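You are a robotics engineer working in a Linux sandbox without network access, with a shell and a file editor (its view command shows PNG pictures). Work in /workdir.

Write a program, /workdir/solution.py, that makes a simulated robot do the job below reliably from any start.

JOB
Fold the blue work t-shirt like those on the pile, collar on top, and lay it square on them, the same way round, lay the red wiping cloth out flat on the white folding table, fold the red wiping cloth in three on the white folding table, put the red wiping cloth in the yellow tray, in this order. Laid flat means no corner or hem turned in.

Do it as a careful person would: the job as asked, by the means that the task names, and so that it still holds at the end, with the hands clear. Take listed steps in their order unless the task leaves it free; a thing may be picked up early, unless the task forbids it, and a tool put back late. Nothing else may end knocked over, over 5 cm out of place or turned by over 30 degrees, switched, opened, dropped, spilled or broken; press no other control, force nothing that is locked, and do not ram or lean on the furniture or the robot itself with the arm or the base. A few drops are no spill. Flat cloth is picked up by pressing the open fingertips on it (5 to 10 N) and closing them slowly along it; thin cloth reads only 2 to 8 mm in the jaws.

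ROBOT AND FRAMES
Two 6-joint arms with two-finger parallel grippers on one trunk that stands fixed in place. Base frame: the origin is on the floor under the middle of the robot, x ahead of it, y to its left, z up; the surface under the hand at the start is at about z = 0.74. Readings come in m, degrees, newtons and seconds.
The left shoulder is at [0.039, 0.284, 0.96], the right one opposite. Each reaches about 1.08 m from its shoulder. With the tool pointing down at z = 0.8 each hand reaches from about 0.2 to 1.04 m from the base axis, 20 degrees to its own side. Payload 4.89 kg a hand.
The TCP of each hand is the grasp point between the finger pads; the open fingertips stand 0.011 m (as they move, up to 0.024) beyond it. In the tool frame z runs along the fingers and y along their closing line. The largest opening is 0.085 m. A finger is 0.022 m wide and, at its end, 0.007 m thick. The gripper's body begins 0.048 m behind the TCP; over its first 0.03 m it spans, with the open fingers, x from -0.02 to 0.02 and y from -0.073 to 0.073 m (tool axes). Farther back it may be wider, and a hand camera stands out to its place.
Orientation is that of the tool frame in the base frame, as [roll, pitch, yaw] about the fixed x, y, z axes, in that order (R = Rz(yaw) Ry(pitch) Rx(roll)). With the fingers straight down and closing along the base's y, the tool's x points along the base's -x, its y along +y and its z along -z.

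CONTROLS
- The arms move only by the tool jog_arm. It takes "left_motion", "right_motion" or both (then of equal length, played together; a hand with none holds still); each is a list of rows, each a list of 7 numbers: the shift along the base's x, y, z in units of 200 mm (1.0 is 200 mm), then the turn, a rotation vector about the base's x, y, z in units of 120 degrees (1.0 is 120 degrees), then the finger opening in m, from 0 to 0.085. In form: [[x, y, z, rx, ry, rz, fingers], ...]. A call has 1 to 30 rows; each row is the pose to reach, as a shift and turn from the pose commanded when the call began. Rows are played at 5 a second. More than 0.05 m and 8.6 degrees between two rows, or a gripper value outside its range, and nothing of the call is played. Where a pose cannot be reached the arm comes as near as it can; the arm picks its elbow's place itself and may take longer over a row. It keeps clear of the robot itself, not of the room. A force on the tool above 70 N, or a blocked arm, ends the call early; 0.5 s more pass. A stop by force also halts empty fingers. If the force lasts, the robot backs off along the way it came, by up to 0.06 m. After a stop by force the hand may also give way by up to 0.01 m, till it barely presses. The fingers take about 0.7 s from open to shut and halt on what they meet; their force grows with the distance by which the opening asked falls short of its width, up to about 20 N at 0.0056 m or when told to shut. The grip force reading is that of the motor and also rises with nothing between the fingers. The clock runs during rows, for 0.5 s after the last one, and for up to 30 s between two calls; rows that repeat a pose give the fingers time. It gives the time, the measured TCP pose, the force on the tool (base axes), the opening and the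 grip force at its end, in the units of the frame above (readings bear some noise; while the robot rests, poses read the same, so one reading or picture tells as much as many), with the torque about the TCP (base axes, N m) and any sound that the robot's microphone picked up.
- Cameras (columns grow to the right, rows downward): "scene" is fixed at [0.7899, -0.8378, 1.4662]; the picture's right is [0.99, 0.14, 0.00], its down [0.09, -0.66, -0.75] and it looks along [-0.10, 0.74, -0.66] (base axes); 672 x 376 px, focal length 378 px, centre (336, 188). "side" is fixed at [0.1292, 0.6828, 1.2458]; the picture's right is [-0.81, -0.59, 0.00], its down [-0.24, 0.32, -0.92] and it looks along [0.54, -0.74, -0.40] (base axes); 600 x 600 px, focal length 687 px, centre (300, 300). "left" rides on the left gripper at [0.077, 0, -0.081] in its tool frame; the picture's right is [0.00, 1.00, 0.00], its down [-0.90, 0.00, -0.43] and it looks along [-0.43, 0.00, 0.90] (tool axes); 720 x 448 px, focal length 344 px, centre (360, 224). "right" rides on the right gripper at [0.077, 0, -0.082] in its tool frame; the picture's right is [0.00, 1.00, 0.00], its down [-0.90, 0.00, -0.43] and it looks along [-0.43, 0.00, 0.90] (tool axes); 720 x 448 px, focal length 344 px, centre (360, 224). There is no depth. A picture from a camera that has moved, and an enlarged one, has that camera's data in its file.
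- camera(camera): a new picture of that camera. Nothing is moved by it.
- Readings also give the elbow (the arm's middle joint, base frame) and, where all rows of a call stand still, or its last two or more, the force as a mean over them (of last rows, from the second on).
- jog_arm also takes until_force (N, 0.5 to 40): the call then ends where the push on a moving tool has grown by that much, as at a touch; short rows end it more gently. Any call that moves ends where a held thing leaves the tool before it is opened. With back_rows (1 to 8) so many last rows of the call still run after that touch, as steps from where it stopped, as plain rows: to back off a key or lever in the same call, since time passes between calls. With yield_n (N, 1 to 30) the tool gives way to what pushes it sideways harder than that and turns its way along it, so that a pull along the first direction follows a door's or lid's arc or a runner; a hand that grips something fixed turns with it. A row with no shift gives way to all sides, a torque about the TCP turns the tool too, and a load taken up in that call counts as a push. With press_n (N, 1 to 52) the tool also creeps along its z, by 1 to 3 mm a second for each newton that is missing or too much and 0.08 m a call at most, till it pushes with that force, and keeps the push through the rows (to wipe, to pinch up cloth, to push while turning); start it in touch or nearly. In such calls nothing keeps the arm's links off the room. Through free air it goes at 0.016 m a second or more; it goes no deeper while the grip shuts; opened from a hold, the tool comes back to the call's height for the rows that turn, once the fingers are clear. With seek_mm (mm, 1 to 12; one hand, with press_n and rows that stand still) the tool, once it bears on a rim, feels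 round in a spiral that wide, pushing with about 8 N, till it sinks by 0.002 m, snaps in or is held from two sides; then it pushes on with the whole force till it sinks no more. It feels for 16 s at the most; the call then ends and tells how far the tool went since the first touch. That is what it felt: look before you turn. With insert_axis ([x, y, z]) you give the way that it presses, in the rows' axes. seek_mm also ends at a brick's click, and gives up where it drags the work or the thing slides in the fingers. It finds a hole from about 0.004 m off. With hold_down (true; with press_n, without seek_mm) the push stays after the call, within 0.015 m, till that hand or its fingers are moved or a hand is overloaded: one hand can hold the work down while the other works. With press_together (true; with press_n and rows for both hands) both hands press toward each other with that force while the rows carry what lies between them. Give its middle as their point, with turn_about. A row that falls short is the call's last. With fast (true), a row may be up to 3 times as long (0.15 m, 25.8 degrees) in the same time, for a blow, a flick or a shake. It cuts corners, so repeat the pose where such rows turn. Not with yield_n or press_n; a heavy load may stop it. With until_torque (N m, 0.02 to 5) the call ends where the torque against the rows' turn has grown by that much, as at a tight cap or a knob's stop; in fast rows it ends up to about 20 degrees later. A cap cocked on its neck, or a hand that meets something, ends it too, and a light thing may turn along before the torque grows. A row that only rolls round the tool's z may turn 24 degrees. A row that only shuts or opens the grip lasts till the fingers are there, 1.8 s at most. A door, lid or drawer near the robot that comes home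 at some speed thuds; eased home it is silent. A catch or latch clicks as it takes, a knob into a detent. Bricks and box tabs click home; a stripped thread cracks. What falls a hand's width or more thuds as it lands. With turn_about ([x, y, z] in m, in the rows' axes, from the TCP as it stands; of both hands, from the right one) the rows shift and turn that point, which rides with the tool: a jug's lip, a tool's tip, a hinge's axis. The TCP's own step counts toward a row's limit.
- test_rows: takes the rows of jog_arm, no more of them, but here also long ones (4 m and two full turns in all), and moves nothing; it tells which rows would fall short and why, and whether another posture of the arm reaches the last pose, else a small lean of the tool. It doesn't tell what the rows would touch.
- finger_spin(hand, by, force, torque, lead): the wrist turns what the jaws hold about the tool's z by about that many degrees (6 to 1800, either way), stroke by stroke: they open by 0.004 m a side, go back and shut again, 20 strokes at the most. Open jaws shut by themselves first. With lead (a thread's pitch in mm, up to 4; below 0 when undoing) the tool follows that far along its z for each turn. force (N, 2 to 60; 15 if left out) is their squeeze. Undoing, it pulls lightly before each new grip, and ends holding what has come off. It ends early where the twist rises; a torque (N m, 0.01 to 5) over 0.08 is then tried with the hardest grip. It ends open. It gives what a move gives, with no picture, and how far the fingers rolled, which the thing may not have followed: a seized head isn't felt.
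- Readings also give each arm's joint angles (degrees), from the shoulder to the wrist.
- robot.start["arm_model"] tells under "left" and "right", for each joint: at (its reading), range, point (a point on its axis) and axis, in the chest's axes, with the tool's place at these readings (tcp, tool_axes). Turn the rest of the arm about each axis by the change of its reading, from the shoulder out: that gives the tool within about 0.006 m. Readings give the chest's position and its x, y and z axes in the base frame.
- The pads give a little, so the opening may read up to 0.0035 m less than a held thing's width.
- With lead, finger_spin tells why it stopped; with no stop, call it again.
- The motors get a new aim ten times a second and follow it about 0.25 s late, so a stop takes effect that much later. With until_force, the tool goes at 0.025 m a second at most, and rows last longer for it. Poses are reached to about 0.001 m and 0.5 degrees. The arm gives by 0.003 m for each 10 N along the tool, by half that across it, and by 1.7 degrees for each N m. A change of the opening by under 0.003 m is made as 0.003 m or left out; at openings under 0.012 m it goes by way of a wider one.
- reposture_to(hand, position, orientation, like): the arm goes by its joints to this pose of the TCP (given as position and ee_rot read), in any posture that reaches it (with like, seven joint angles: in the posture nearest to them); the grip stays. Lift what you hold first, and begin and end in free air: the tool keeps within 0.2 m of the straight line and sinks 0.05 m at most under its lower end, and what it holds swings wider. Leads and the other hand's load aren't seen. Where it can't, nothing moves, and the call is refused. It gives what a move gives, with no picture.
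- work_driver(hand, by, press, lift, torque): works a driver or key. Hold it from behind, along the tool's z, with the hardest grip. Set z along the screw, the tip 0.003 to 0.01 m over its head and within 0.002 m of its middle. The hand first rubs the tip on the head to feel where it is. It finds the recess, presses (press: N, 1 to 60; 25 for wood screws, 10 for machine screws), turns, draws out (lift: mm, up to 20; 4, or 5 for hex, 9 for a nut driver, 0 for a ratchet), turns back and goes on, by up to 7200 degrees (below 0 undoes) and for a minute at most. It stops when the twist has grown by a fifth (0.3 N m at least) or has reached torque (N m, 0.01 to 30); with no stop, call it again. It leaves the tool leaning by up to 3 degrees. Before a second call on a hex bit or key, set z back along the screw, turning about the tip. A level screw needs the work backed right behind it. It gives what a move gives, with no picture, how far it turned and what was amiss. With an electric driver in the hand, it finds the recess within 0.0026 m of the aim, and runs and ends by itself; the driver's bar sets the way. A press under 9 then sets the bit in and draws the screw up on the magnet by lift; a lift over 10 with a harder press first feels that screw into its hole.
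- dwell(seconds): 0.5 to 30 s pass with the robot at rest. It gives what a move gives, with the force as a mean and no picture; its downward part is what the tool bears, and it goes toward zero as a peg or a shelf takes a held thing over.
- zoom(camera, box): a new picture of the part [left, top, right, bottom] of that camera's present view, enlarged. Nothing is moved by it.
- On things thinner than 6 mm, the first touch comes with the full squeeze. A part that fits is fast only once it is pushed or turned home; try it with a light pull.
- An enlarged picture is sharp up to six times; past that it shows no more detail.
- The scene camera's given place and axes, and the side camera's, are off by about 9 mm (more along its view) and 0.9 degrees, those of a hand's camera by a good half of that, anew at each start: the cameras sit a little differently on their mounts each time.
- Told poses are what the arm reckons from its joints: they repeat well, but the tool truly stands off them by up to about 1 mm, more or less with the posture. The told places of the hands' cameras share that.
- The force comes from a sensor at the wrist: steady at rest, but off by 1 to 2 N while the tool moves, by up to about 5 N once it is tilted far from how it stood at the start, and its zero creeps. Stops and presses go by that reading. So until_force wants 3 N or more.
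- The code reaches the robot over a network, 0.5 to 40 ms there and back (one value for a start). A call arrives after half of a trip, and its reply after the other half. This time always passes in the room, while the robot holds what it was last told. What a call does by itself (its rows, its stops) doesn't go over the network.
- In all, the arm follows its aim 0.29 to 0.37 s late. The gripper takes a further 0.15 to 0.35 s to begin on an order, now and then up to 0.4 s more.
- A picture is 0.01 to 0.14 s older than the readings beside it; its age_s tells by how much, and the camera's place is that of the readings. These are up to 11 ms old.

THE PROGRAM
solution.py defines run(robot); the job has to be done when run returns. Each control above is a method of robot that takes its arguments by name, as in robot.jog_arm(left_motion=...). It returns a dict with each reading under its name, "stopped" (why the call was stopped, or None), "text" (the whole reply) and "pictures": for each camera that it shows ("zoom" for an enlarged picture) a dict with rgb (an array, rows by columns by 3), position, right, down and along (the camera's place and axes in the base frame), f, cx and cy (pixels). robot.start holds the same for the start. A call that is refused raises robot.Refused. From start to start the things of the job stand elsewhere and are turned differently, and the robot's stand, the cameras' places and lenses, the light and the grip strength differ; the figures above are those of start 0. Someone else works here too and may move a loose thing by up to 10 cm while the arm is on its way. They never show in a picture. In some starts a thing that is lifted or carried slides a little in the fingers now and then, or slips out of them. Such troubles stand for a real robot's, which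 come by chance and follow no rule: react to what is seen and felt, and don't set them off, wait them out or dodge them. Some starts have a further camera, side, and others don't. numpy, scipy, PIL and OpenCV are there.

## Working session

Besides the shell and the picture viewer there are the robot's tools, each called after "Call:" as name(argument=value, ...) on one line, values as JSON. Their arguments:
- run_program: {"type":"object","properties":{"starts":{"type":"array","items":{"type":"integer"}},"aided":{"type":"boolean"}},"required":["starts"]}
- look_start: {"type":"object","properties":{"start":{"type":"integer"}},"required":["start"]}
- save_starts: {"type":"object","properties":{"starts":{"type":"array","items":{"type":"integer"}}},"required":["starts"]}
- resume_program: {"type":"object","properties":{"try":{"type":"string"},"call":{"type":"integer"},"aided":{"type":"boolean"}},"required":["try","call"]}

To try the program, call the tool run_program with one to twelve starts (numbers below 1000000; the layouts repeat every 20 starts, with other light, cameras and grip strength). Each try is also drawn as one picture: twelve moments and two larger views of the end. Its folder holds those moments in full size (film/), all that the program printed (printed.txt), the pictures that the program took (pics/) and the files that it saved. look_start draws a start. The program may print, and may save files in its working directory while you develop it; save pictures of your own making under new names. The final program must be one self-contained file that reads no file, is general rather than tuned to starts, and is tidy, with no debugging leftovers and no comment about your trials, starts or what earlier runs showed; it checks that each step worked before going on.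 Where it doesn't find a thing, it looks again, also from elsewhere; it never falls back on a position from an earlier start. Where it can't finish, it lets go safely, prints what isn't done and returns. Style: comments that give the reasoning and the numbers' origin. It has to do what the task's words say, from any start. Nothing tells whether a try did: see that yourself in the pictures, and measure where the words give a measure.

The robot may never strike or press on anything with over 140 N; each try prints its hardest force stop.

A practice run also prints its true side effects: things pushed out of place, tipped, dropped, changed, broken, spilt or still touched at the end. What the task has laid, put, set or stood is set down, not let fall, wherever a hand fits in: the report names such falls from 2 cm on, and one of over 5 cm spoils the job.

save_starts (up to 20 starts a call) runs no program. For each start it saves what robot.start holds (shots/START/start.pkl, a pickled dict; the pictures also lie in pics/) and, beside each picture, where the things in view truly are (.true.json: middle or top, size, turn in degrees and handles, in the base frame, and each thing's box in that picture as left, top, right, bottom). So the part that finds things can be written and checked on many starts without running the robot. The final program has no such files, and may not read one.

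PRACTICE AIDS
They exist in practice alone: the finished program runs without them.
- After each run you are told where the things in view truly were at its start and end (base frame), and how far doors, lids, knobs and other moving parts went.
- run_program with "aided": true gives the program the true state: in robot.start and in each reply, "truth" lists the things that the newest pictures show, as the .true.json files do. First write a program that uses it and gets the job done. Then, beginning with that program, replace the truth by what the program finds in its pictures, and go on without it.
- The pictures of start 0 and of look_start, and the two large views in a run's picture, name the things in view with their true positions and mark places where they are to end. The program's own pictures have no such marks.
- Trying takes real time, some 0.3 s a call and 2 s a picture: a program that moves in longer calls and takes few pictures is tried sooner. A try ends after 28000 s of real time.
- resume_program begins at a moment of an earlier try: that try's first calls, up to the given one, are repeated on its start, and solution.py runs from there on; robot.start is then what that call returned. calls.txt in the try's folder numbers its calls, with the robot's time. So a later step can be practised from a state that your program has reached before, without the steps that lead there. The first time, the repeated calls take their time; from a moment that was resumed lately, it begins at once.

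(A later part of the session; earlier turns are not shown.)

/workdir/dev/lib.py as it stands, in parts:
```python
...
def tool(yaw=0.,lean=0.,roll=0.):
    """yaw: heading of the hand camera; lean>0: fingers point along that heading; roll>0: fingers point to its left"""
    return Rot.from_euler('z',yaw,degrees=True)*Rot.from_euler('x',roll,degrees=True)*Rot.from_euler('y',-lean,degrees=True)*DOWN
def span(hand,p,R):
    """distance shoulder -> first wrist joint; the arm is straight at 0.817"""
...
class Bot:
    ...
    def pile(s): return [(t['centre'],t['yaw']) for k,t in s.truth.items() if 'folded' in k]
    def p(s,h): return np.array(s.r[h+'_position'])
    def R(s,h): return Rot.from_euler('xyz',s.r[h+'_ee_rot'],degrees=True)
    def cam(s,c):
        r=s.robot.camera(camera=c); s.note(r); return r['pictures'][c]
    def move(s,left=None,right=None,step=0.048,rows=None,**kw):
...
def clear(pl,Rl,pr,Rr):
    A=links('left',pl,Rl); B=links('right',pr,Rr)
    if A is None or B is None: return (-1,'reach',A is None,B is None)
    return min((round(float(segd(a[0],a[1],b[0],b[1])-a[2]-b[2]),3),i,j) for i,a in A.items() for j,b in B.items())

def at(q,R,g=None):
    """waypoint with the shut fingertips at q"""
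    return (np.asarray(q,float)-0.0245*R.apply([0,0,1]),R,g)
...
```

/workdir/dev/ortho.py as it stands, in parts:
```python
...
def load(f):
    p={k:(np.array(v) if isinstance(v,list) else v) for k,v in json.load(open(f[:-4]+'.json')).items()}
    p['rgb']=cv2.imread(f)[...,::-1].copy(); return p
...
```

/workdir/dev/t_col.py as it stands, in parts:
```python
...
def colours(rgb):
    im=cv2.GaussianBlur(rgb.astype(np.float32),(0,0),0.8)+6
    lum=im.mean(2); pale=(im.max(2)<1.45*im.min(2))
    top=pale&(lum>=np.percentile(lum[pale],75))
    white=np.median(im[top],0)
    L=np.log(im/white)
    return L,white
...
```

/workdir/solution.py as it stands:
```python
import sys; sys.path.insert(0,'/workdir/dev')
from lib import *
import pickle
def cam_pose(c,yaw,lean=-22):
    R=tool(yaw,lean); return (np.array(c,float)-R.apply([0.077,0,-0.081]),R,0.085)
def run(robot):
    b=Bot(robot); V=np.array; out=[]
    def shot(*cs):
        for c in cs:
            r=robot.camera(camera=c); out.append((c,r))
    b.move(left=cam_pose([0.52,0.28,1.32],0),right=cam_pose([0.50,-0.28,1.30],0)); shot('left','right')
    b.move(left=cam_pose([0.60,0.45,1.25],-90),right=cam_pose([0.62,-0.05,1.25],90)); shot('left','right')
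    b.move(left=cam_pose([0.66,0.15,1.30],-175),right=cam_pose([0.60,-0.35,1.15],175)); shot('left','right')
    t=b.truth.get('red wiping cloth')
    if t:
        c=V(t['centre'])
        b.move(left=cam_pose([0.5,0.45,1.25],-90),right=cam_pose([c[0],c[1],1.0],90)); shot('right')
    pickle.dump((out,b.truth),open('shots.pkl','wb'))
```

View /workdir/dev/m.png

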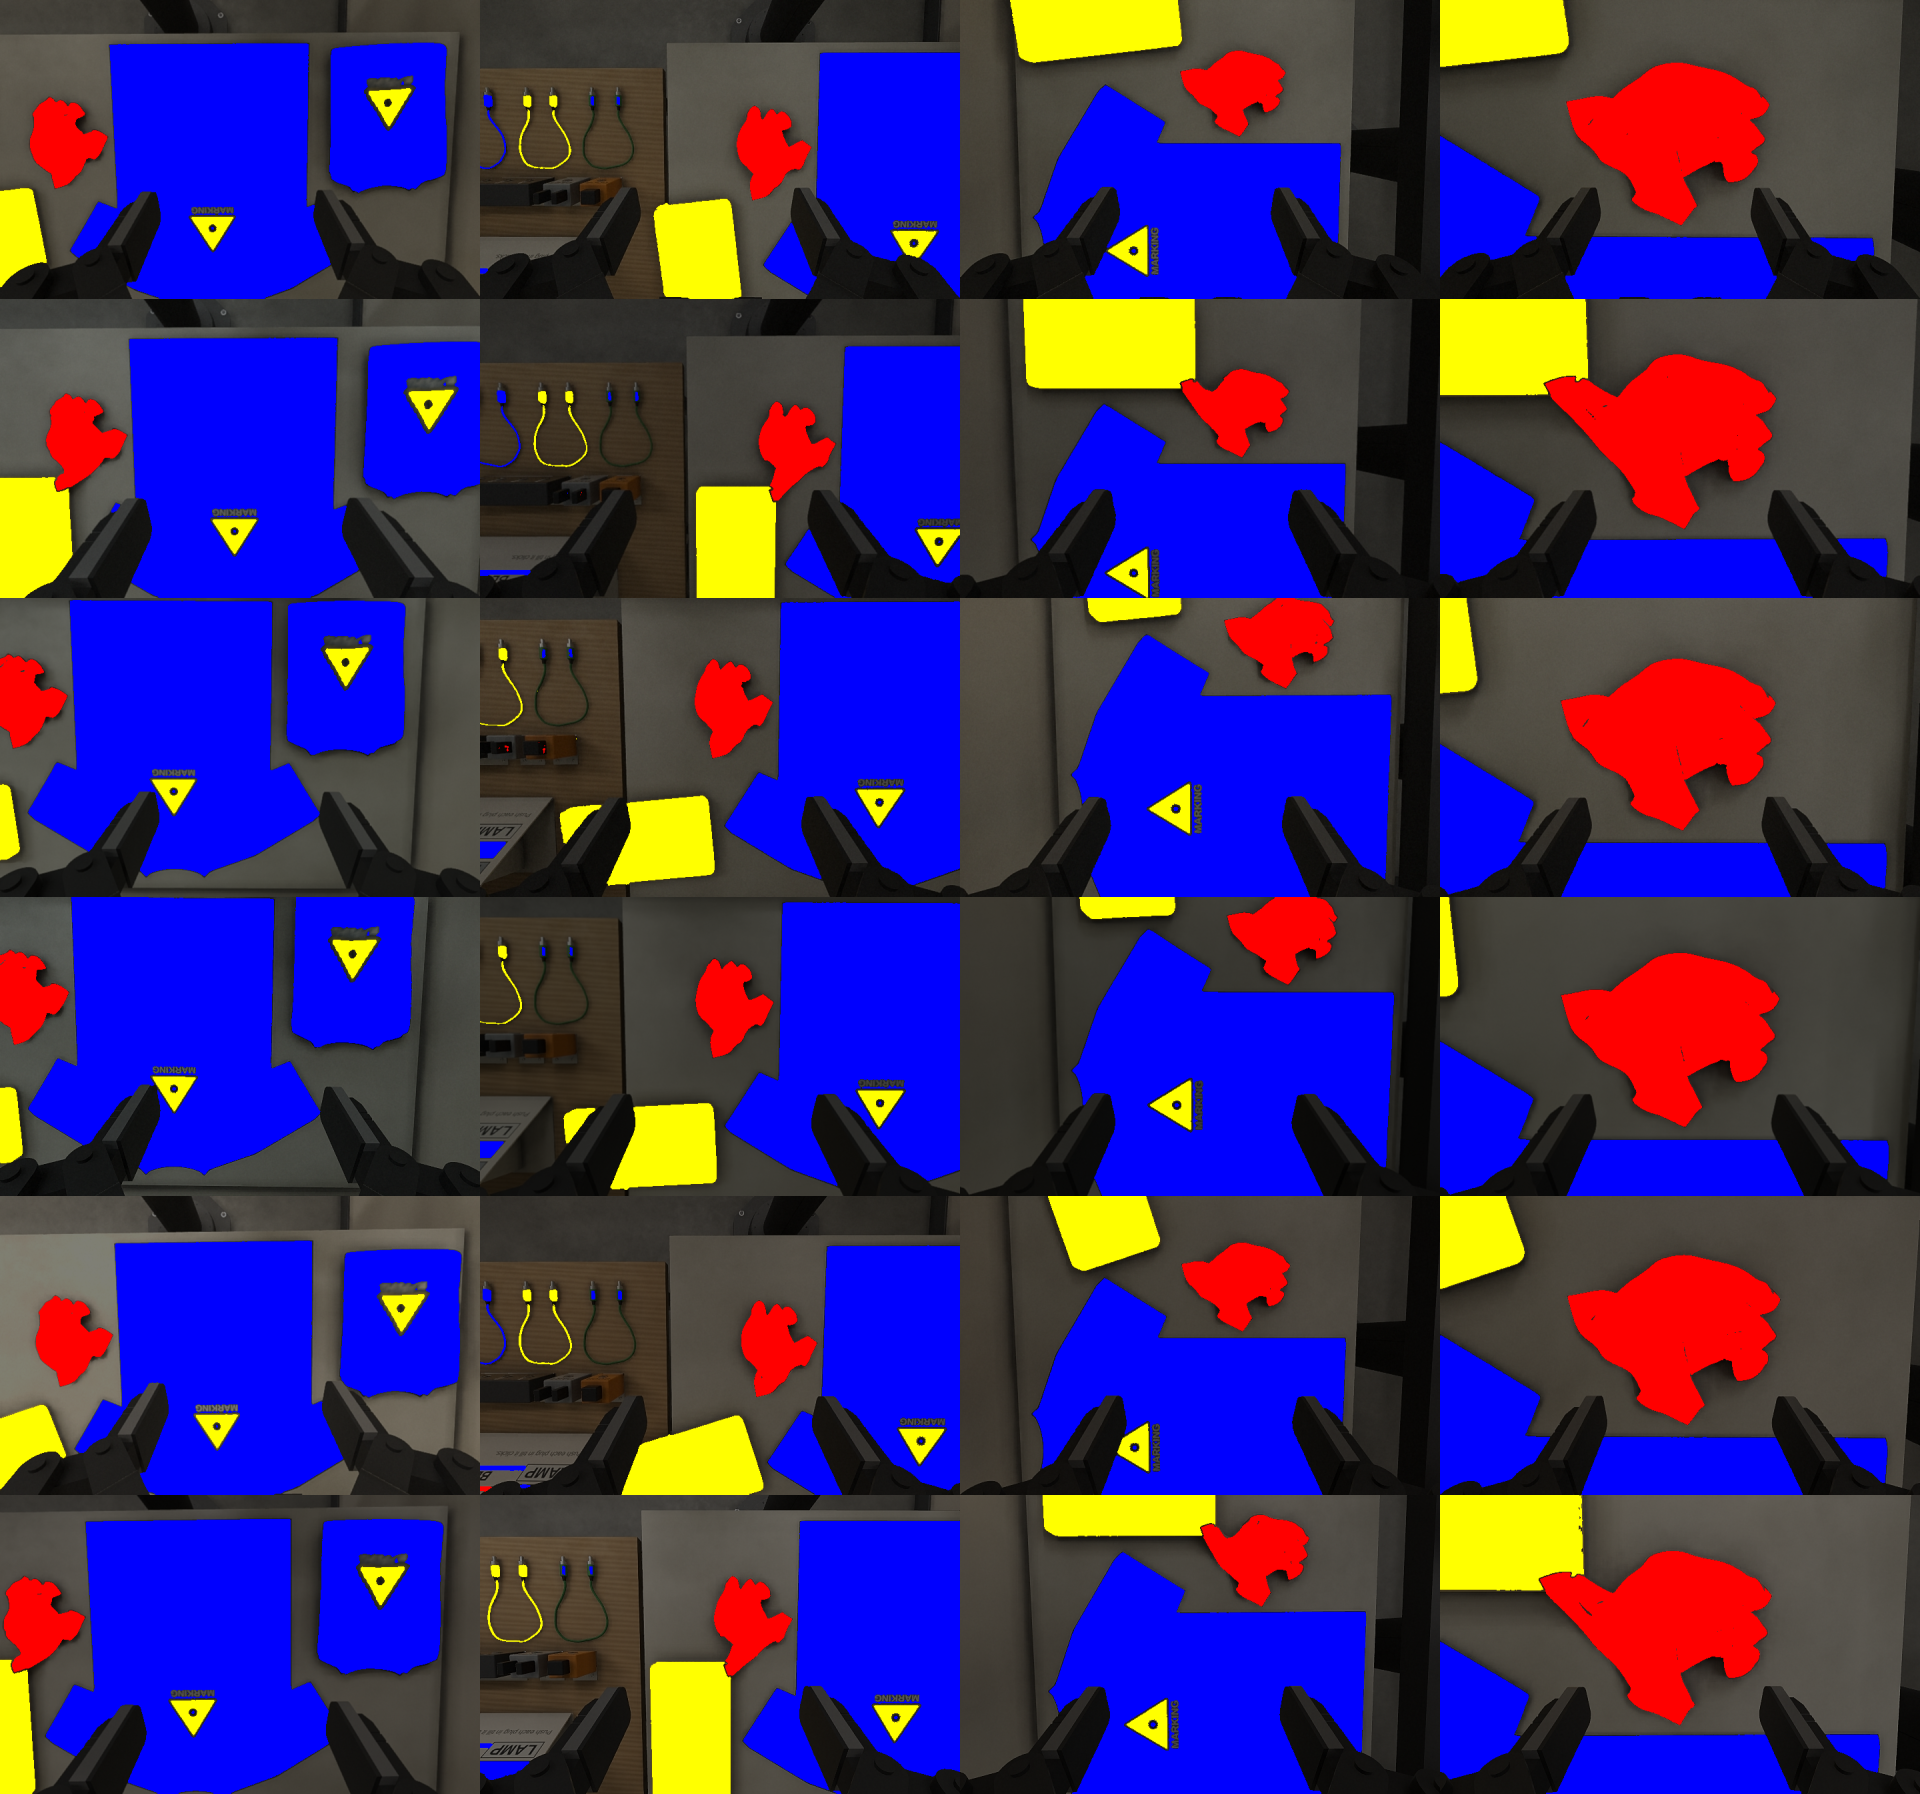

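```bash
cd /workdir; cat runs/010_start0/log.txt | cut -c1-260; python3 - <<'EOF'
import sys; sys.path.insert(0,'dev')
from lib import *
V=np.array
# right hand at the top of the lay-down: tips at q
for px,py in [(0.50,0.37),(0.56,0.37),(0.56,0.42),(0.50,0.47),(0.52,0.47),(0.47,0.52),(0.47,0.57)]:
    q=V([px+0.186,py-0.11,0.779+0.36]); ql=q+[0,0.22,0]
    s=''
    for lean,roll in [(0,0),(30,0),(30,-30),(30,-45),(30,-60),(30,-75),(45,-60),(45,-75)]:
        R=tool(90,lean,roll); p=at(q,R)[0]
        s+=' %d/%d %.3f(%.2f)'%(lean,roll,span('right',p,R),clear(at(ql,tool(-90))[0],tool(-90),p,R)[0])
    print(px,py,s)
    q=V([px-0.186,py-0.11,0.79]); ql=q+[0,0.22,0]; s=''
    for lean,roll in [(0,0),(30,0),(30,-30),(30,-45),(45,-30)]:
        R=tool(90,lean,roll); p=at(q,R)[0]
        s+=' %d/%d %.3f(%.2f)'%(lean,roll,span('right',p,R),clear(at(ql,tool(-90))[0],tool(-90),p,R)[0])
    print('   end',s, 'left r %.3f'%np.hypot(ql[0]-0.06,ql[1]-0.42))
print(tool(90,30,-45).apply([0,0,1]))
EOF
```

```text
  1.7 real    1 rows  5 l [0.5612, 0.2804, 1.2165] err 0.001 F [-0.5, 0.0, 0.1] gap 0.0851 r [0.541, -0.2799, 1.1964] err 0.000 F [0.6, -1.0, -1.6] gap 0.0851  []
  4.7 real    2 rows 11 l [0.5999, 0.4087, 1.1451] err 0.001 F [-0.2, -2.2, -0.7] gap 0.0851 r [0.6207, -0.0085, 1.1462] err 0.001 F [-0.3, -0.8, -0.9] gap 0.0851  []
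  7.6 real    2 rows 11 l [0.6189, 0.1458, 1.1966] err 0.001 F [1.3, -1.0, -0.5] gap 0.0851 r [0.5613, -0.3308, 1.0505] err 0.016 F [-0.4, 0.7, -0.2] gap 0.0851  []
 10.5 real    2 rows 11 l [0.4997, 0.4093, 1.1461] err 0.000 F [0.9, -2.7, -0.4] gap 0.0851 r [0.5327, -0.1179, 0.8955] err 0.001 F [-0.5, -1.0, -0.1] gap 0.0851  []
0.5 0.37  0/0 0.928(-1.00) 30/0 0.819(-1.00) 30/-30 0.731(0.17) 30/-45 0.694(0.17) 30/-60 0.669(0.17) 30/-75 0.658(0.17) 45/-60 0.651(0.18) 45/-75 0.643(0.18)
   end  0/0 0.621(0.06) 30/0 0.497(0.10) 30/-30 0.473(0.06) 30/-45 0.479(0.06) 45/-30 0.446(0.10) left r 0.261
0.56 0.37  0/0 0.966(-1.00) 30/0 0.860(-1.00) 30/-30 0.770(0.17) 30/-45 0.732(0.17) 30/-60 0.706(0.17) 30/-75 0.696(0.17) 45/-60 0.692(0.18) 45/-75 0.685(0.18)
   end  0/0 0.644(0.09) 30/0 0.525(0.15) 30/-30 0.492(0.10) 30/-45 0.494(0.08) 45/-30 0.467(0.14) left r 0.320
0.56 0.42  0/0 0.998(-1.00) 30/0 0.889(-1.00) 30/-30 0.803(0.17) 30/-45 0.767(0.17) 30/-60 0.743(0.17) 30/-75 0.734(0.17) 45/-60 0.727(0.18) 45/-75 0.721(0.18)
   end  0/0 0.690(0.08) 30/0 0.570(0.13) 30/-30 0.540(0.06) 30/-45 0.542(0.04) 45/-30 0.514(0.10) left r 0.333
0.5 0.47  0/0 0.996(-1.00) 30/0 0.880(-1.00) 30/-30 0.801(0.17) 30/-45 0.769(0.17) 30/-60 0.747(0.17) 30/-75 0.740(0.17) 45/-60 0.726(0.18) 45/-75 0.721(0.18)
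   end  0/0 0.716(0.02) 30/0 0.592(0.04) 30/-30 0.572(-0.01) 30/-45 0.578(-0.01) 45/-30 0.544(0.04) left r 0.300
0.52 0.47  0/0 1.008(-1.00) 30/0 0.893(-1.00) 30/-30 0.813(0.17) 30/-45 0.780(0.17) 30/-60 0.758(0.17) 30/-75 0.751(0.17) 45/-60 0.738(0.18) 45/-75 0.733(0.18)
   end  0/0 0.722(0.04) 30/0 0.600(0.06) 30/-30 0.577(-0.00) 30/-45 0.582(-0.01) 45/-30 0.549(0.04) left r 0.317
0.47 0.52  0/0 1.016(-1.00) 30/0 0.896(-1.00) 30/-30 0.823(-1.00) 30/-45 0.793(0.16) 30/-60 0.773(0.14) 30/-75 0.768(0.14) 45/-60 0.749(0.18) 45/-75 0.745(0.18)
   end  0/0 0.755(-0.03) 30/0 0.631(-0.01) 30/-30 0.616(-0.04) 30/-45 0.623(-0.02) 45/-30 0.586(0.00) left r 0.307
0.47 0.57  0/0 1.053(-1.00) 30/0 0.931(-1.00) 30/-30 0.862(-1.00) 30/-45 0.833(-1.00) 30/-60 0.816(0.11) 30/-75 0.812(0.11) 45/-60 0.790(0.18) 45/-75 0.787(0.17)
   end  0/0 0.804(-0.04) 30/0 0.679(-0.02) 30/-30 0.666(-0.08) 30/-45 0.673(-0.05) 45/-30 0.635(-0.03) left r 0.343
[ 0.61237244  0.5        -0.61237244]
```

```bash
cd /workdir; mkdir -p dev/src; cat > dev/src/a_motion.py <<'EOF'
from collections import namedtuple

import cv2
import numpy as np
from scipy import ndimage
from scipy.optimize import least_squares
from scipy.spatial.transform import Rotation

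HANDS = ("left", "right")
TABLE = 0.74        # height of the table top, from the robot's description
OPEN = 0.085        # the largest finger opening
UP = np.array([0.0, 0.0, 1.0])


class Unfinished(Exception):
    """A step of the job can't be done."""


class Interrupted(Exception):
    """A move ended early: by force, out of reach, or because the cloth left the fingers."""


# ---------------------------------------------------------------------------- geometry

def heading(degrees):
    return np.array([np.cos(np.radians(degrees)), np.sin(np.radians(degrees))])


def bearing(vector):
    return np.degrees(np.arctan2(vector[1], vector[0]))


def at(xy, height):
    """The point that lies `height` above the table at xy."""
    return np.array([xy[0], xy[1], TABLE + height])


class Frame:
    """Level axes laid on a thing: u runs along `yaw`, v to the left of it."""

    def __init__(self, origin, yaw):
        self.origin, self.yaw = np.array(origin[:2], float), yaw
        self.u, self.v = heading(yaw), heading(yaw + 90)

    def place(self, u, v):
        return self.origin + u * self.u + v * self.v

    def local(self, points):
        return (points - self.origin) @ self.u, (points - self.origin) @ self.v


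def tool(yaw=0.0, lean=0.0, roll=0.0):
    """Fingers down, closing across the heading `yaw`, the hand camera behind them.

    `lean` swings the fingertips along that heading, `roll` to its left.
    """
    return Rotation.from_euler("ZXY", [yaw, roll, 180 - lean], degrees=True)


# ---------------------------------------------------------------------------- moving

TIP = 0.0245        # the shut fingertips stand this far beyond the TCP
ROW_STEP = 0.045    # with the TCP's swing about the tips, under the 0.05 m that a row may take
ROW_TURN = 8.3      # under the 8.6 degrees that a row may take

# A hand's pose by the place of its shut fingertips. None keeps what the hand has.
Pose = namedtuple("Pose", "tip turn gap", defaults=(None, None, None))


def touching(point, turn, gap):
    """The pose in which the lowest edge of fingers opened by `gap` is at `point`."""
    # The fingers swing on links: wide open they end 0.011 m beyond the TCP.
    shorter = TIP - np.interp(gap, [0, 0.02, 0.05, 0.07, OPEN], [TIP, 0.0238, 0.0205, 0.016, 0.011])
    across, _, along = turn.as_matrix().T
    # A leaning finger, 0.022 m wide, meets the table with a corner.
    return Pose(point + shorter * along + 0.011 * abs(across[2]) * UP, turn, gap)


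class Arms:
    """Both arms, moved through lists of poses in the base frame."""

    def __init__(self, robot):
        self.robot = robot
        self.reading = robot.start
        self.asked = {hand: 0.0 if robot.start[hand + "_gripper_force"] > 10 else min(self.gap(hand), OPEN)
                      for hand in HANDS}

    def turn(self, hand):
        return Rotation.from_euler("xyz", self.reading[hand + "_ee_rot"], degrees=True)

    def tip(self, hand):
        return self.reading[hand + "_position"] + TIP * self.turn(hand).apply(UP)

    def gap(self, hand):
        return self.reading[hand + "_finger_gap"]

    def pose(self, hand):
        return Pose(self.tip(hand), self.turn(hand), self.asked[hand])

    def _rows(self, ways, step):
        """Cuts the hands' ways into rows; the hands pass their n-th poses together."""
        now = {hand: self.pose(hand) for hand in ways}
        rows = {hand: [now[hand]] for hand in ways}
        for poses in zip(*ways.values()):
            goal = {hand: Pose(*(old if new is None else new for old, new in zip(now[hand], pose)))
                    for hand, pose in zip(ways, poses)}
            swing = {hand: (goal[hand].turn * now[hand].turn.inv()).as_rotvec(degrees=True) for hand in ways}
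            count = max(max(np.linalg.norm(goal[hand].tip - now[hand].tip) / step,
                            np.linalg.norm(swing[hand]) / ROW_TURN, 1) for hand in ways)
            for hand in ways:
                a, b = now[hand], goal[hand]
                rows[hand] += [Pose(a.tip + k * (b.tip - a.tip),
                                    Rotation.from_rotvec(k * swing[hand], degrees=True) * a.turn,
                                    a.gap + k * (b.gap - a.gap))
                               for k in np.linspace(0, 1, int(np.ceil(count)) + 1)[1:]]
            now = goal
        return rows

    @staticmethod
    def _encode(start, pose):
        shift = pose.tip - start.tip - TIP * (pose.turn.apply(UP) - start.turn.apply(UP))
        swing = (pose.turn * start.turn.inv()).as_rotvec(degrees=True)
        return [*map(float, shift / 0.2), *map(float, swing / 120), float(np.clip(pose.gap, 0, OPEN))]

    def move(self, step=ROW_STEP, feel=None, **ways):
        """Moves the named hands, each to a pose or through a list of poses.

        `feel` holds jog_arm's force options; such a move may end anywhere on its way.
        Any other move that doesn't arrive raises Interrupted.
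        """
        ways = {hand: way if isinstance(way, list) else [way] for hand, way in ways.items()}
        rows = self._rows(ways, step)
        for first in range(0, len(next(iter(rows.values()))) - 1, 30):
            part = {hand: rows[hand][first:first + 31] for hand in rows}
            motions = {hand + "_motion": [self._encode(poses[0], pose) for pose in poses[1:]]
                       for hand, poses in part.items()}
            self.reading = self.robot.jog_arm(**motions, **(feel or {}))
            self.asked.update({hand: poses[-1].gap for hand, poses in part.items()})
            trace(self, part, feel)  # DEV
            if feel:
                if self.reading["stopped"]:
                    return
            elif self.reading["stopped"]:
                raise Interrupted(self.reading["stopped"])
            elif any(np.linalg.norm(self.tip(hand) - poses[-1].tip) > 0.02 for hand, poses in part.items()):
                raise Interrupted("a pose was out of reach")

    def holds(self, hand):
        """Empty fingers read under 1 mm; pinched cloth reads 2 to 8 mm."""
        return self.asked[hand] == 0 and self.gap(hand) > 0.0012

    def pinch(self, **poses):
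        """From `poses` just over flat cloth: presses the open fingertips on it and shuts them slowly."""
        self.move(step=0.025, **poses)
        closing = {hand: [Pose(gap=pose.gap * share) for share in (1, 1, 0.75, 0.5, 0.25, 0)]
                   for hand, pose in poses.items()}
        self.move(feel=dict(press_n=7, insert_axis=[0, 0, -1]), **closing)   # the middle of 5 to 10 N
        return all(self.holds(hand) for hand in poses)
EOF
cat > dev/src/b_sight.py <<'EOF'


# ---------------------------------------------------------------------------- seeing

# Pictures are projected on a map of level cells that covers all that the arms can reach.
CELL = 0.002
MAP_X, MAP_Y = np.meshgrid(np.arange(0.1, 1.2, CELL), np.arange(-0.85, 0.95, CELL), indexing="ij")
MAP = np.dstack([MAP_X, MAP_Y])
CAMERA = np.array([0.077, 0.0, -0.081 - TIP])   # a hand camera's place from the fingertips, tool axes

Box = namedtuple("Box", "frame length width")   # a rectangle about its middle; length runs along u


def disc(radius):
    size = 2 * int(round(radius / CELL)) + 1
    return cv2.getStructuringElement(cv2.MORPH_ELLIPSE, (size, size))


def grown(mask, by):
    return cv2.dilate(mask.astype(np.uint8), disc(by)) > 0


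def opened(mask, radius):
    """The mask without its parts that are narrower than twice the radius."""
    return cv2.morphologyEx(mask.astype(np.uint8), cv2.MORPH_OPEN, disc(radius)) > 0


def area(mask):
    return np.count_nonzero(mask) * CELL ** 2


def patches(mask, least):
    """The mask's connected parts of at least the area `least`, the largest first."""
    labels, _ = ndimage.label(mask)
    sizes = np.bincount(labels.ravel())[1:] * CELL ** 2
    return [labels == k + 1 for k in np.argsort(-sizes) if sizes[k] >= least]


def cell_of(points):
    """Row and column on the map of points on the table."""
    cells = np.round((np.asarray(points)[..., :2] - MAP[0, 0]) / CELL).astype(int)
    return np.clip(cells[..., 0], 0, MAP.shape[0] - 1), np.clip(cells[..., 1], 0, MAP.shape[1] - 1)


class View:
    """One picture of a hand camera, sorted into colours."""

    def __init__(self, hand, picture):
        self.hand, self.picture = hand, picture
        image = cv2.GaussianBlur(picture["rgb"].astype(np.float32), (0, 0), 0.8) + 6   # 6: quiets dark grain
        light = image.mean(axis=2)
        pale = image.max(axis=2) < 1.45 * image.min(axis=2)
        # The white table is the brightest pale thing in view. Colour ratios against it don't depend
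        # on exposure, cast or shade; each limit lies about halfway between the thing and the table.
        white = np.median(image[pale & (light >= np.percentile(light[pale], 75))], axis=0)
        red, green, blue = np.log(image / white).transpose(2, 0, 1)
        self.light = light / white.mean()
        self.colour = {"blue": blue - red > 0.22,
                       "red": (red - green > 0.33) & (green - blue < 0.4 * (red - green)),
                       "yellow": (green - blue > 0.65) & (red - green < 0.35)}
        # The hand's own fingers are dark and stand in the picture's lower half.
        fingers = (self.light < 0.6) & ~np.any(list(self.colour.values()), axis=0)
        fingers[:fingers.shape[0] // 2] = False
        fingers = cv2.morphologyEx(fingers.astype(np.uint8), cv2.MORPH_OPEN, np.ones((9, 9), np.uint8))
        self.clear = cv2.dilate(fingers, np.ones((15, 15), np.uint8)) == 0

    def camera(self, error):
        """The camera's true place and axes, given the error (shift, turn) of its mount."""
        axes = np.array([self.picture[name] for name in ("right", "down", "along")])
        return self.picture["position"] + error[:3] @ axes, Rotation.from_rotvec(error[3:]).as_matrix() @ axes

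    def pixels(self, points, error):
        place, axes = self.camera(error)
        seen = (points - place) @ axes.T
        centre = np.array([self.picture["cx"], self.picture["cy"]]) - 0.5
        return centre + self.picture["f"] * seen[..., :2] / np.maximum(seen[..., 2:], 1e-3)

    def points(self, pixels, height, error):
        place, axes = self.camera(error)
        centre = np.array([self.picture["cx"], self.picture["cy"]]) - 0.5
        rays = np.c_[(pixels - centre) / self.picture["f"], np.ones(len(pixels))] @ axes
        return place + rays * (TABLE + height - place[2]) / np.minimum(rays[:, 2:], -1e-3)


class Eyes:
    """Takes pictures with the hand cameras and lays them on the map."""

    def __init__(self, arms):
        self.arms = arms
        self.error = {hand: np.zeros(6) for hand in HANDS}

    @staticmethod
    def viewpoint(xy, height, yaw, lean=-10):
        """The pose with the camera `height` over xy.

        The camera looks 25 degrees ahead of the fingers and the part of its picture that they leave
        free is centred 15 degrees back, so at a lean of -10 that part lies right below it.
        """
        turn = tool(yaw, lean)
        return Pose(at(xy, height) - turn.apply(CAMERA), turn, OPEN)

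    def shoot(self, hand):
        return View(hand, self.arms.robot.camera(camera=hand)["pictures"][hand])

    def look(self, **poses):
        # The repeated pose lets the arm settle: a picture is older than the readings beside it.
        self.arms.move(**{hand: [pose, pose] for hand, pose in poses.items()})
        return [self.shoot(hand) for hand in poses]

    def project(self, view, images, height):
        """The images, which belong to the view, as they lie on the map at this height; 0 outside it."""
        cells = np.dstack([MAP, np.full(MAP.shape[:2], TABLE + height)])
        pixels = view.pixels(cells, self.error[view.hand]).astype(np.float32)
        return [cv2.remap(image.astype(np.float32), pixels, None, cv2.INTER_LINEAR) for image in images]

    def chart(self, views, colour, height):
        """Where most of the views that see a cell show this colour, and which cells any of them sees."""
        votes, seen = sum(np.array(self.project(view, [view.colour[colour] & view.clear, view.clear], height))
                          for view in views)
        return (votes > seen / 2) & (seen > 0.5), seen > 0.5

    def calibrate(self, views, flat):
        """Finds the mounts' errors that make the views agree on the blue outlines inside `flat`."""
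        fields, outlines = [], []
        for view in views:
            blue = view.colour["blue"]
            field = ndimage.distance_transform_edt(blue) - ndimage.distance_transform_edt(~blue)
            fields.append(ndimage.gaussian_filter(field - 0.5 * np.sign(field), 1))
            inner = ndimage.binary_erosion(view.clear, iterations=6)
            pixels = np.argwhere((field == 1) & inner)[::6, ::-1].astype(float)
            outlines.append(pixels[flat[cell_of(view.points(pixels, 0.002, np.zeros(6)))]])

        def sample(image, pixels):
            return ndimage.map_coordinates(image, pixels.T[::-1], order=1)

        def carried(i, j, pixels, errors):
            error = dict(zip(HANDS, errors.reshape(2, 6)))
            return views[j].pixels(views[i].points(pixels, 0.002, error[views[i].hand]), error[views[j].hand])

        def misfit(errors, pairs):
            gaps = [sample(fields[j], carried(i, j, pixels, errors)) - sample(fields[i], pixels)
                    for i, j, pixels in pairs]
            # The mounts are said to be off by about 5 mm and 0.5 degrees.
            return np.concatenate(gaps + [errors / np.tile([0.005] * 3 + [0.009] * 3, 2)])

        errors = np.zeros(12)
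        for leeway in (20, 5):   # pixels: first what the given mounts allow, then only close matches
            pairs = []
            for i, j in np.argwhere(~np.eye(len(views), dtype=bool)):
                there = carried(i, j, outlines[i], errors)
                inner = ndimage.binary_erosion(views[j].clear, iterations=leeway)
                match = (sample(inner.astype(float), there) > 0.99) & (abs(sample(fields[j], there)) < leeway)
                pairs.append((i, j, outlines[i][match]))
            errors = least_squares(misfit, errors, args=(pairs,), loss="soft_l1", f_scale=leeway / 8,
                                   x_scale=0.005, max_nfev=20).x
        self.error = dict(zip(HANDS, errors.reshape(2, 6)))


def fit_box(mask, yaw=0.0, spread=20):
    """The smallest rectangle round the mask that is turned by at most `spread` from `yaw`."""
    points = MAP[mask & ~ndimage.binary_erosion(mask)]
    boxes = []
    for angle in yaw + np.arange(-spread, spread + 0.1, 0.25):
        frame = Frame((0, 0), angle)
        (u0, u1), (v0, v1) = (np.percentile(along, [2, 98]) for along in frame.local(points))
        boxes.append(Box(Frame(frame.place((u0 + u1) / 2, (v0 + v1) / 2), angle), u1 - u0 + CELL, v1 - v0 + CELL))
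    return min(boxes, key=lambda box: box.length * box.width)


def garments(eyes, views, height):
    """The blue garments on the map with their prints filled in, and the middles of their yellow prints."""
    blue, _ = eyes.chart(views, "blue", height)
    yellow, _ = eyes.chart(views, "yellow", height)
    whole = opened(ndimage.binary_fill_holes(blue), 0.004)
    prints = [MAP[patch].mean(axis=0) for patch in patches(ndimage.binary_fill_holes(yellow & whole), 0.001)]
    return whole, prints


def mirrored(mask, frame):
    """The mask mirrored about the frame's u axis."""
    u, v = frame.local(MAP)
    return mask[cell_of(frame.origin + u[..., None] * frame.u - v[..., None] * frame.v)]


def find_flat_shirt(eyes, views):
    """The spread shirt's footprint and a frame on its middle line, with u toward the collar.

    The pile may touch the shirt, so the shirt is taken as what is symmetric about its own print.
    """
    whole, prints = garments(eyes, views, 0.002)
    depth = ndimage.distance_transform_edt(whole) * CELL
    # A print on the pile is at most half the pile's width from its edge, the spread shirt's much more.
    prints = [middle for middle in prints if depth[cell_of(middle)] > 0.17]
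    if not prints:
        return None
    middle = max(prints, key=lambda point: depth[cell_of(point)])
    points = MAP[whole][::17]

    def symmetry(frame):
        u, v = frame.local(points)
        return whole[cell_of(frame.origin + np.outer(u, frame.u) - np.outer(v, frame.v))].sum()

    frame = max((Frame(middle, yaw) for yaw in np.arange(-45, 45, 0.25)), key=symmetry)
    shirt = patches(opened(whole & grown(mirrored(whole, frame), 0.006), 0.01), 0.2)
    return (shirt[0], frame) if shirt else None
EOF
cat > dev/build.py <<'EOF'
import glob,sys,re
src=''.join(open(f).read() for f in sorted(glob.glob('/workdir/dev/src/[a-y]_*.py')))
if len(sys.argv)>1 and sys.argv[1]=='final':
    src=''.join(l for l in src.splitlines(True) if not l.rstrip().endswith('# DEV'))
    open('/workdir/solution.py','w').write(src)
else:
    src+=open('/workdir/dev/src/z_dev.py').read()
    open('/workdir/dev/sol.py','w').write(src)
    if len(sys.argv)>1:
        open('/workdir/solution.py','w').write(src+(open(sys.argv[1]).read() if sys.argv[1]!='dev' else ''))
EOF
cat > dev/src/z_dev.py <<'EOF'


import time as _time
_T = [_time.time()]
def note(*a, say=False):
    s = ' '.join(np.array2string(np.asarray(x), precision=3, suppress_small=True) if isinstance(x, (np.ndarray, float)) else str(x) for x in a)
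    with open('log.txt', 'a') as f:
        print(s, file=f)
    if say:
        print(s)
def trace(arms, part, feel):
    r = arms.reading; t = _time.time()
    extra = r['text'].split('chest axes')[1].split('\n', 1)[1:]
    note('%5.1f real %3.0f rows %2d' % (r['clock'], t - _T[0], len(next(iter(part.values()))) - 1),
         *['%s %s err %.3f F %s gap %.4f' % (h[0], arms.tip(h).round(3), np.linalg.norm(arms.tip(h) - p[-1].tip), r[h + '_wrist_force'], r[h + '_finger_gap']) for h, p in part.items()],
         feel or '', r['stopped'] or '', extra or '')
    _T[0] = t
EOF
python3 dev/build.py; cat > dev/t_cal.py <<'EOF'
import sys; sys.path.insert(0,'/workdir/dev')
from sol import *
import pickle,time
from lib import tool as t2
print((tool(30,20,10)*t2(30,20,10).inv()).magnitude())
use=eval(sys.argv[1])
for s in [0,1,2,3,4,5,8,9,12,13,15,19]:
    out,truth=pickle.load(open(f'runs/010_start{s}/shots.pkl','rb'))
    t0=time.time()
    views=[View(c,r['pictures'][c]) for c,r in [out[k] for k in use]]
    eyes=Eyes(None); t=truth['blue work t-shirt']; hx=t['own_corners'][0][0]; cy=t['neck'][1]
    def meas(vs):
        r=find_flat_shirt(eyes,vs)
        if r is None: return None,'none'
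        m,f=r; u,v=f.local(MAP[m]); hem=u[abs(v)<0.2]; hem=np.percentile(hem,0.3); top=u[abs(v)<0.02].max()
        b=(u>hem+0.02)&(u<hem+0.3); l,r_=np.percentile(v[b],[99.7,0.3])
        return m,'yaw %5.2f hem %5.1f neck %5.1f left %5.1f right %5.1f mid %5.1f'%(f.yaw,1e3*(f.place(hem,0)[0]-hx),1e3*(f.place(top,0)[0]-t['neck'][0]),1e3*(f.place(hem+.16,l)[1]-cy-0.249),1e3*(f.place(hem+.16,r_)[1]-cy+0.249),1e3*(f.origin[1]-cy))
    m,a=meas(views)
    if m is None: print(s,a); continue
    whole,_=garments(eyes,views,0.002)
    rest=opened(whole&~grown(m,0.01),0.02)
    t1=time.time(); eyes.calibrate(views,grown(m,0.03)&~grown(rest,0.04)); t2_=time.time()
    print(s,a,'|',meas(views)[1],'t %.1f %.1f'%(t1-t0,t2_-t1),*[(1e3*eyes.error[h]).round().astype(int) for h in HANDS])
EOF
python3 dev/t_cal.py "range(6)"; python3 dev/t_cal.py "range(4)"
```

```text
2.4414653751135803e-16
0 yaw  0.25 hem   5.4 neck -10.1 left  -7.5 right   3.0 mid  -1.1 | yaw  0.00 hem   3.0 neck  -2.0 left  -3.0 right   3.0 mid  -1.3 t 1.0 0.7 [ 2 -2 -9 12 -2 -9] [ 3  1 -9 -6  5 -3]
1 yaw  0.00 hem  -3.0 neck   6.0 left  -3.0 right   1.0 mid  -0.1 | yaw  0.00 hem   3.0 neck  -2.0 left  -5.0 right   3.0 mid  -0.8 t 0.9 0.6 [ 4  2 14 -1 13  4] [-1 -8  9 12 -5 -8]
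2 yaw -0.25 hem   2.3 neck  -6.9 left  -3.3 right   0.8 mid  -2.8 | yaw  0.00 hem   1.0 neck  -3.0 left  -3.0 right   3.0 mid   0.9 t 1.0 0.7 [ 0 -7  2 -1  4 -1] [ 1  3  7  3 -7 -6]
3 yaw  0.25 hem  -5.3 neck  18.1 left   2.7 right   1.3 mid   4.6 | yaw  0.00 hem  -1.0 neck   0.0 left  -1.0 right   3.0 mid   0.3 t 0.9 0.6 [-2 -1 14  7  4 -8] [-2  3  3 -2  2 -5]
4 yaw  0.50 hem  -1.3 neck  -1.9 left  -9.7 right  -2.2 mid  -1.9 | yaw  0.00 hem   1.0 neck  -2.0 left  -3.0 right   3.0 mid  -0.8 t 0.9 0.6 [  4  -4   9  -3   2 -12] [ 1  3  4  1 -6 -6]
5 yaw  0.50 hem   2.3 neck  -7.8 left  -4.0 right   1.5 mid   3.1 | yaw  0.00 hem   3.0 neck  -2.0 left  -5.0 right   1.0 mid  -1.4 t 0.9 0.6 [ 3  7  6  5  5 -6] [-1  0  6 -2 -6 -1]
8 yaw  0.25 hem   2.8 neck  -6.9 left  -1.1 right   9.1 mid   4.6 | yaw  0.25 hem   1.1 neck   2.9 left  -2.5 right   2.8 mid   0.7 t 0.8 0.6 [ 1 -2 -7  5  2  5] [-5 -6 -8 -6  4 -2]
9 yaw  0.50 hem  -4.0 neck  -3.8 left  -1.6 right   4.1 mid   3.1 | yaw  0.00 hem   1.0 neck  -2.0 left  -1.0 right   3.0 mid   1.4 t 0.8 0.6 [ 0 -3 -6  3 -2  6] [ 1 -3  5  2  1 -9]
12 yaw  0.00 hem  -1.0 neck  -2.0 left  -4.0 right   1.0 mid  -1.3 | yaw  0.00 hem   1.0 neck  -2.0 left  -5.0 right   1.0 mid  -1.6 t 0.9 0.6 [-2  1  2 -1 -4 -7] [ -2   3   2   4  -3 -11]
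13 yaw -0.25 hem  -2.6 neck  -3.9 left   0.7 right   6.5 mid   2.2 | yaw  0.25 hem  -0.3 neck  -1.9 left  -2.7 right   2.8 mid   0.7 t 1.0 0.6 [ 0  0 -4  2 -1 15] [-2 -1  9  2 -3  3]
15 yaw  0.25 hem   6.9 neck  -6.9 left  -2.6 right   6.8 mid   6.5 | yaw  0.00 hem   3.0 neck   1.0 left  -3.0 right   3.0 mid   0.4 t 0.9 0.7 [ -1   2 -10   1   7 -13] [-4 -2  2  4  7 -1]
19 yaw  0.00 hem  13.0 neck   0.0 left  -3.0 right  -5.0 mid  -2.9 | yaw  0.00 hem  -1.0 neck  -4.0 left  -5.0 right   3.0 mid  -0.9 t 1.0 0.7 [ 1  1 12  6  0  2] [  2  -1 -10 -11 -12  -7]
2.4414653751135803e-16
0 yaw  0.50 hem   5.4 neck -12.0 left -10.7 right   2.0 mid  -1.7 | yaw -0.25 hem   3.0 neck  -2.1 left  -3.3 right   3.1 mid  -2.0 t 0.7 0.3 [  5  -1  -8  12   2 -12] [ 4  3 -9 -9  6 -5]
1 yaw  0.00 hem  -3.0 neck   4.0 left  -1.0 right   1.0 mid   1.5 | yaw -0.25 hem   3.4 neck  -3.9 left  -3.3 right   3.5 mid  -1.2 t 0.7 0.4 [ 7  4 16 -2 16 -1] [  0  -7  11   9  -4 -11]
2 yaw -0.25 hem   3.1 neck   7.1 left  -3.3 right   0.9 mid  -2.5 | yaw  0.00 hem   3.0 neck  -5.0 left  -3.0 right   4.8 mid   0.7 t 0.7 0.4 [ 0 -4  4 -5  5 -2] [ 2  5  9  1 -7 -5]
3 yaw  0.00 hem  -5.0 neck -22.0 left   3.0 right   1.0 mid   5.1 | yaw -0.25 hem   1.0 neck -28.1 left  -2.4 right   3.1 mid  -1.4 t 0.7 0.4 [-6  0 15  6 -1 -8] [ 0  1  6 -2  3 -8]
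4 yaw  0.50 hem   0.6 neck  12.2 left -11.2 right  -2.4 mid  -4.6 | yaw  0.00 hem   1.0 neck  -4.0 left  -5.0 right   3.0 mid  -0.8 t 0.8 0.3 [  5  -2  10  -7   4 -14] [ 2  2  6  1 -5 -6]
5 yaw  0.75 hem   1.7 neck  -7.8 left  -4.1 right   1.5 mid   2.6 | yaw -0.25 hem   3.7 neck  -1.9 left  -4.4 right   2.7 mid  -1.8 t 0.7 0.3 [ 4  8  6  4  6 -9] [-2  0  7 -4 -7 -3]
8 yaw  0.75 hem   2.1 neck  -6.7 left  -0.2 right   9.9 mid  11.5 | yaw  1.00 hem   2.8 neck  -0.7 left  -4.0 right   2.6 mid   5.2 t 0.6 0.3 [ 0  1 -3  0  3  8] [ -4  -1  -5 -12   5   5]
9 yaw  0.50 hem  -4.0 neck  -3.8 left  -1.6 right   3.9 mid   3.4 | yaw  0.00 hem   1.0 neck  -4.0 left  -1.0 right   5.0 mid   2.2 t 0.6 0.3 [ 2  0 -3 -2  2  4] [ 3 -1  7  1  2 -7]
12 yaw  0.25 hem  -0.4 neck  -1.9 left  -4.7 right  -2.5 mid  -1.6 | yaw  0.00 hem   1.0 neck  -4.0 left  -5.0 right   1.0 mid  -1.8 t 0.7 0.3 [ 0  2  4 -2 -2 -8] [ -2   3   4   4  -3 -12]
13 yaw -0.25 hem  -2.7 neck  -8.1 left   0.8 right   5.5 mid   2.1 | yaw  0.25 hem   0.2 neck  -3.9 left  -3.1 right   3.0 mid   1.1 t 0.7 0.4 [ 2  3  0 -1  4 15] [-2  2  8 -3 -3  5]
15 yaw  0.50 hem   7.2 neck  -4.8 left  -1.9 right  13.1 mid   8.7 | yaw -0.25 hem   2.3 neck  -0.9 left  -2.6 right   4.7 mid   0.2 t 0.7 0.3 [  0   4  -9  -1   9 -14] [-3 -1  3  0  7 -2]
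19 yaw  0.00 hem  13.0 neck  -8.0 left  -3.0 right  -7.0 mid  -4.7 | yaw -0.25 hem  -0.6 neck  -5.9 left  -3.3 right   3.3 mid  -1.0 t 0.7 0.3 [ 4  3 13  5  5 -1] [  3   0 -11 -12 -10  -9]
```

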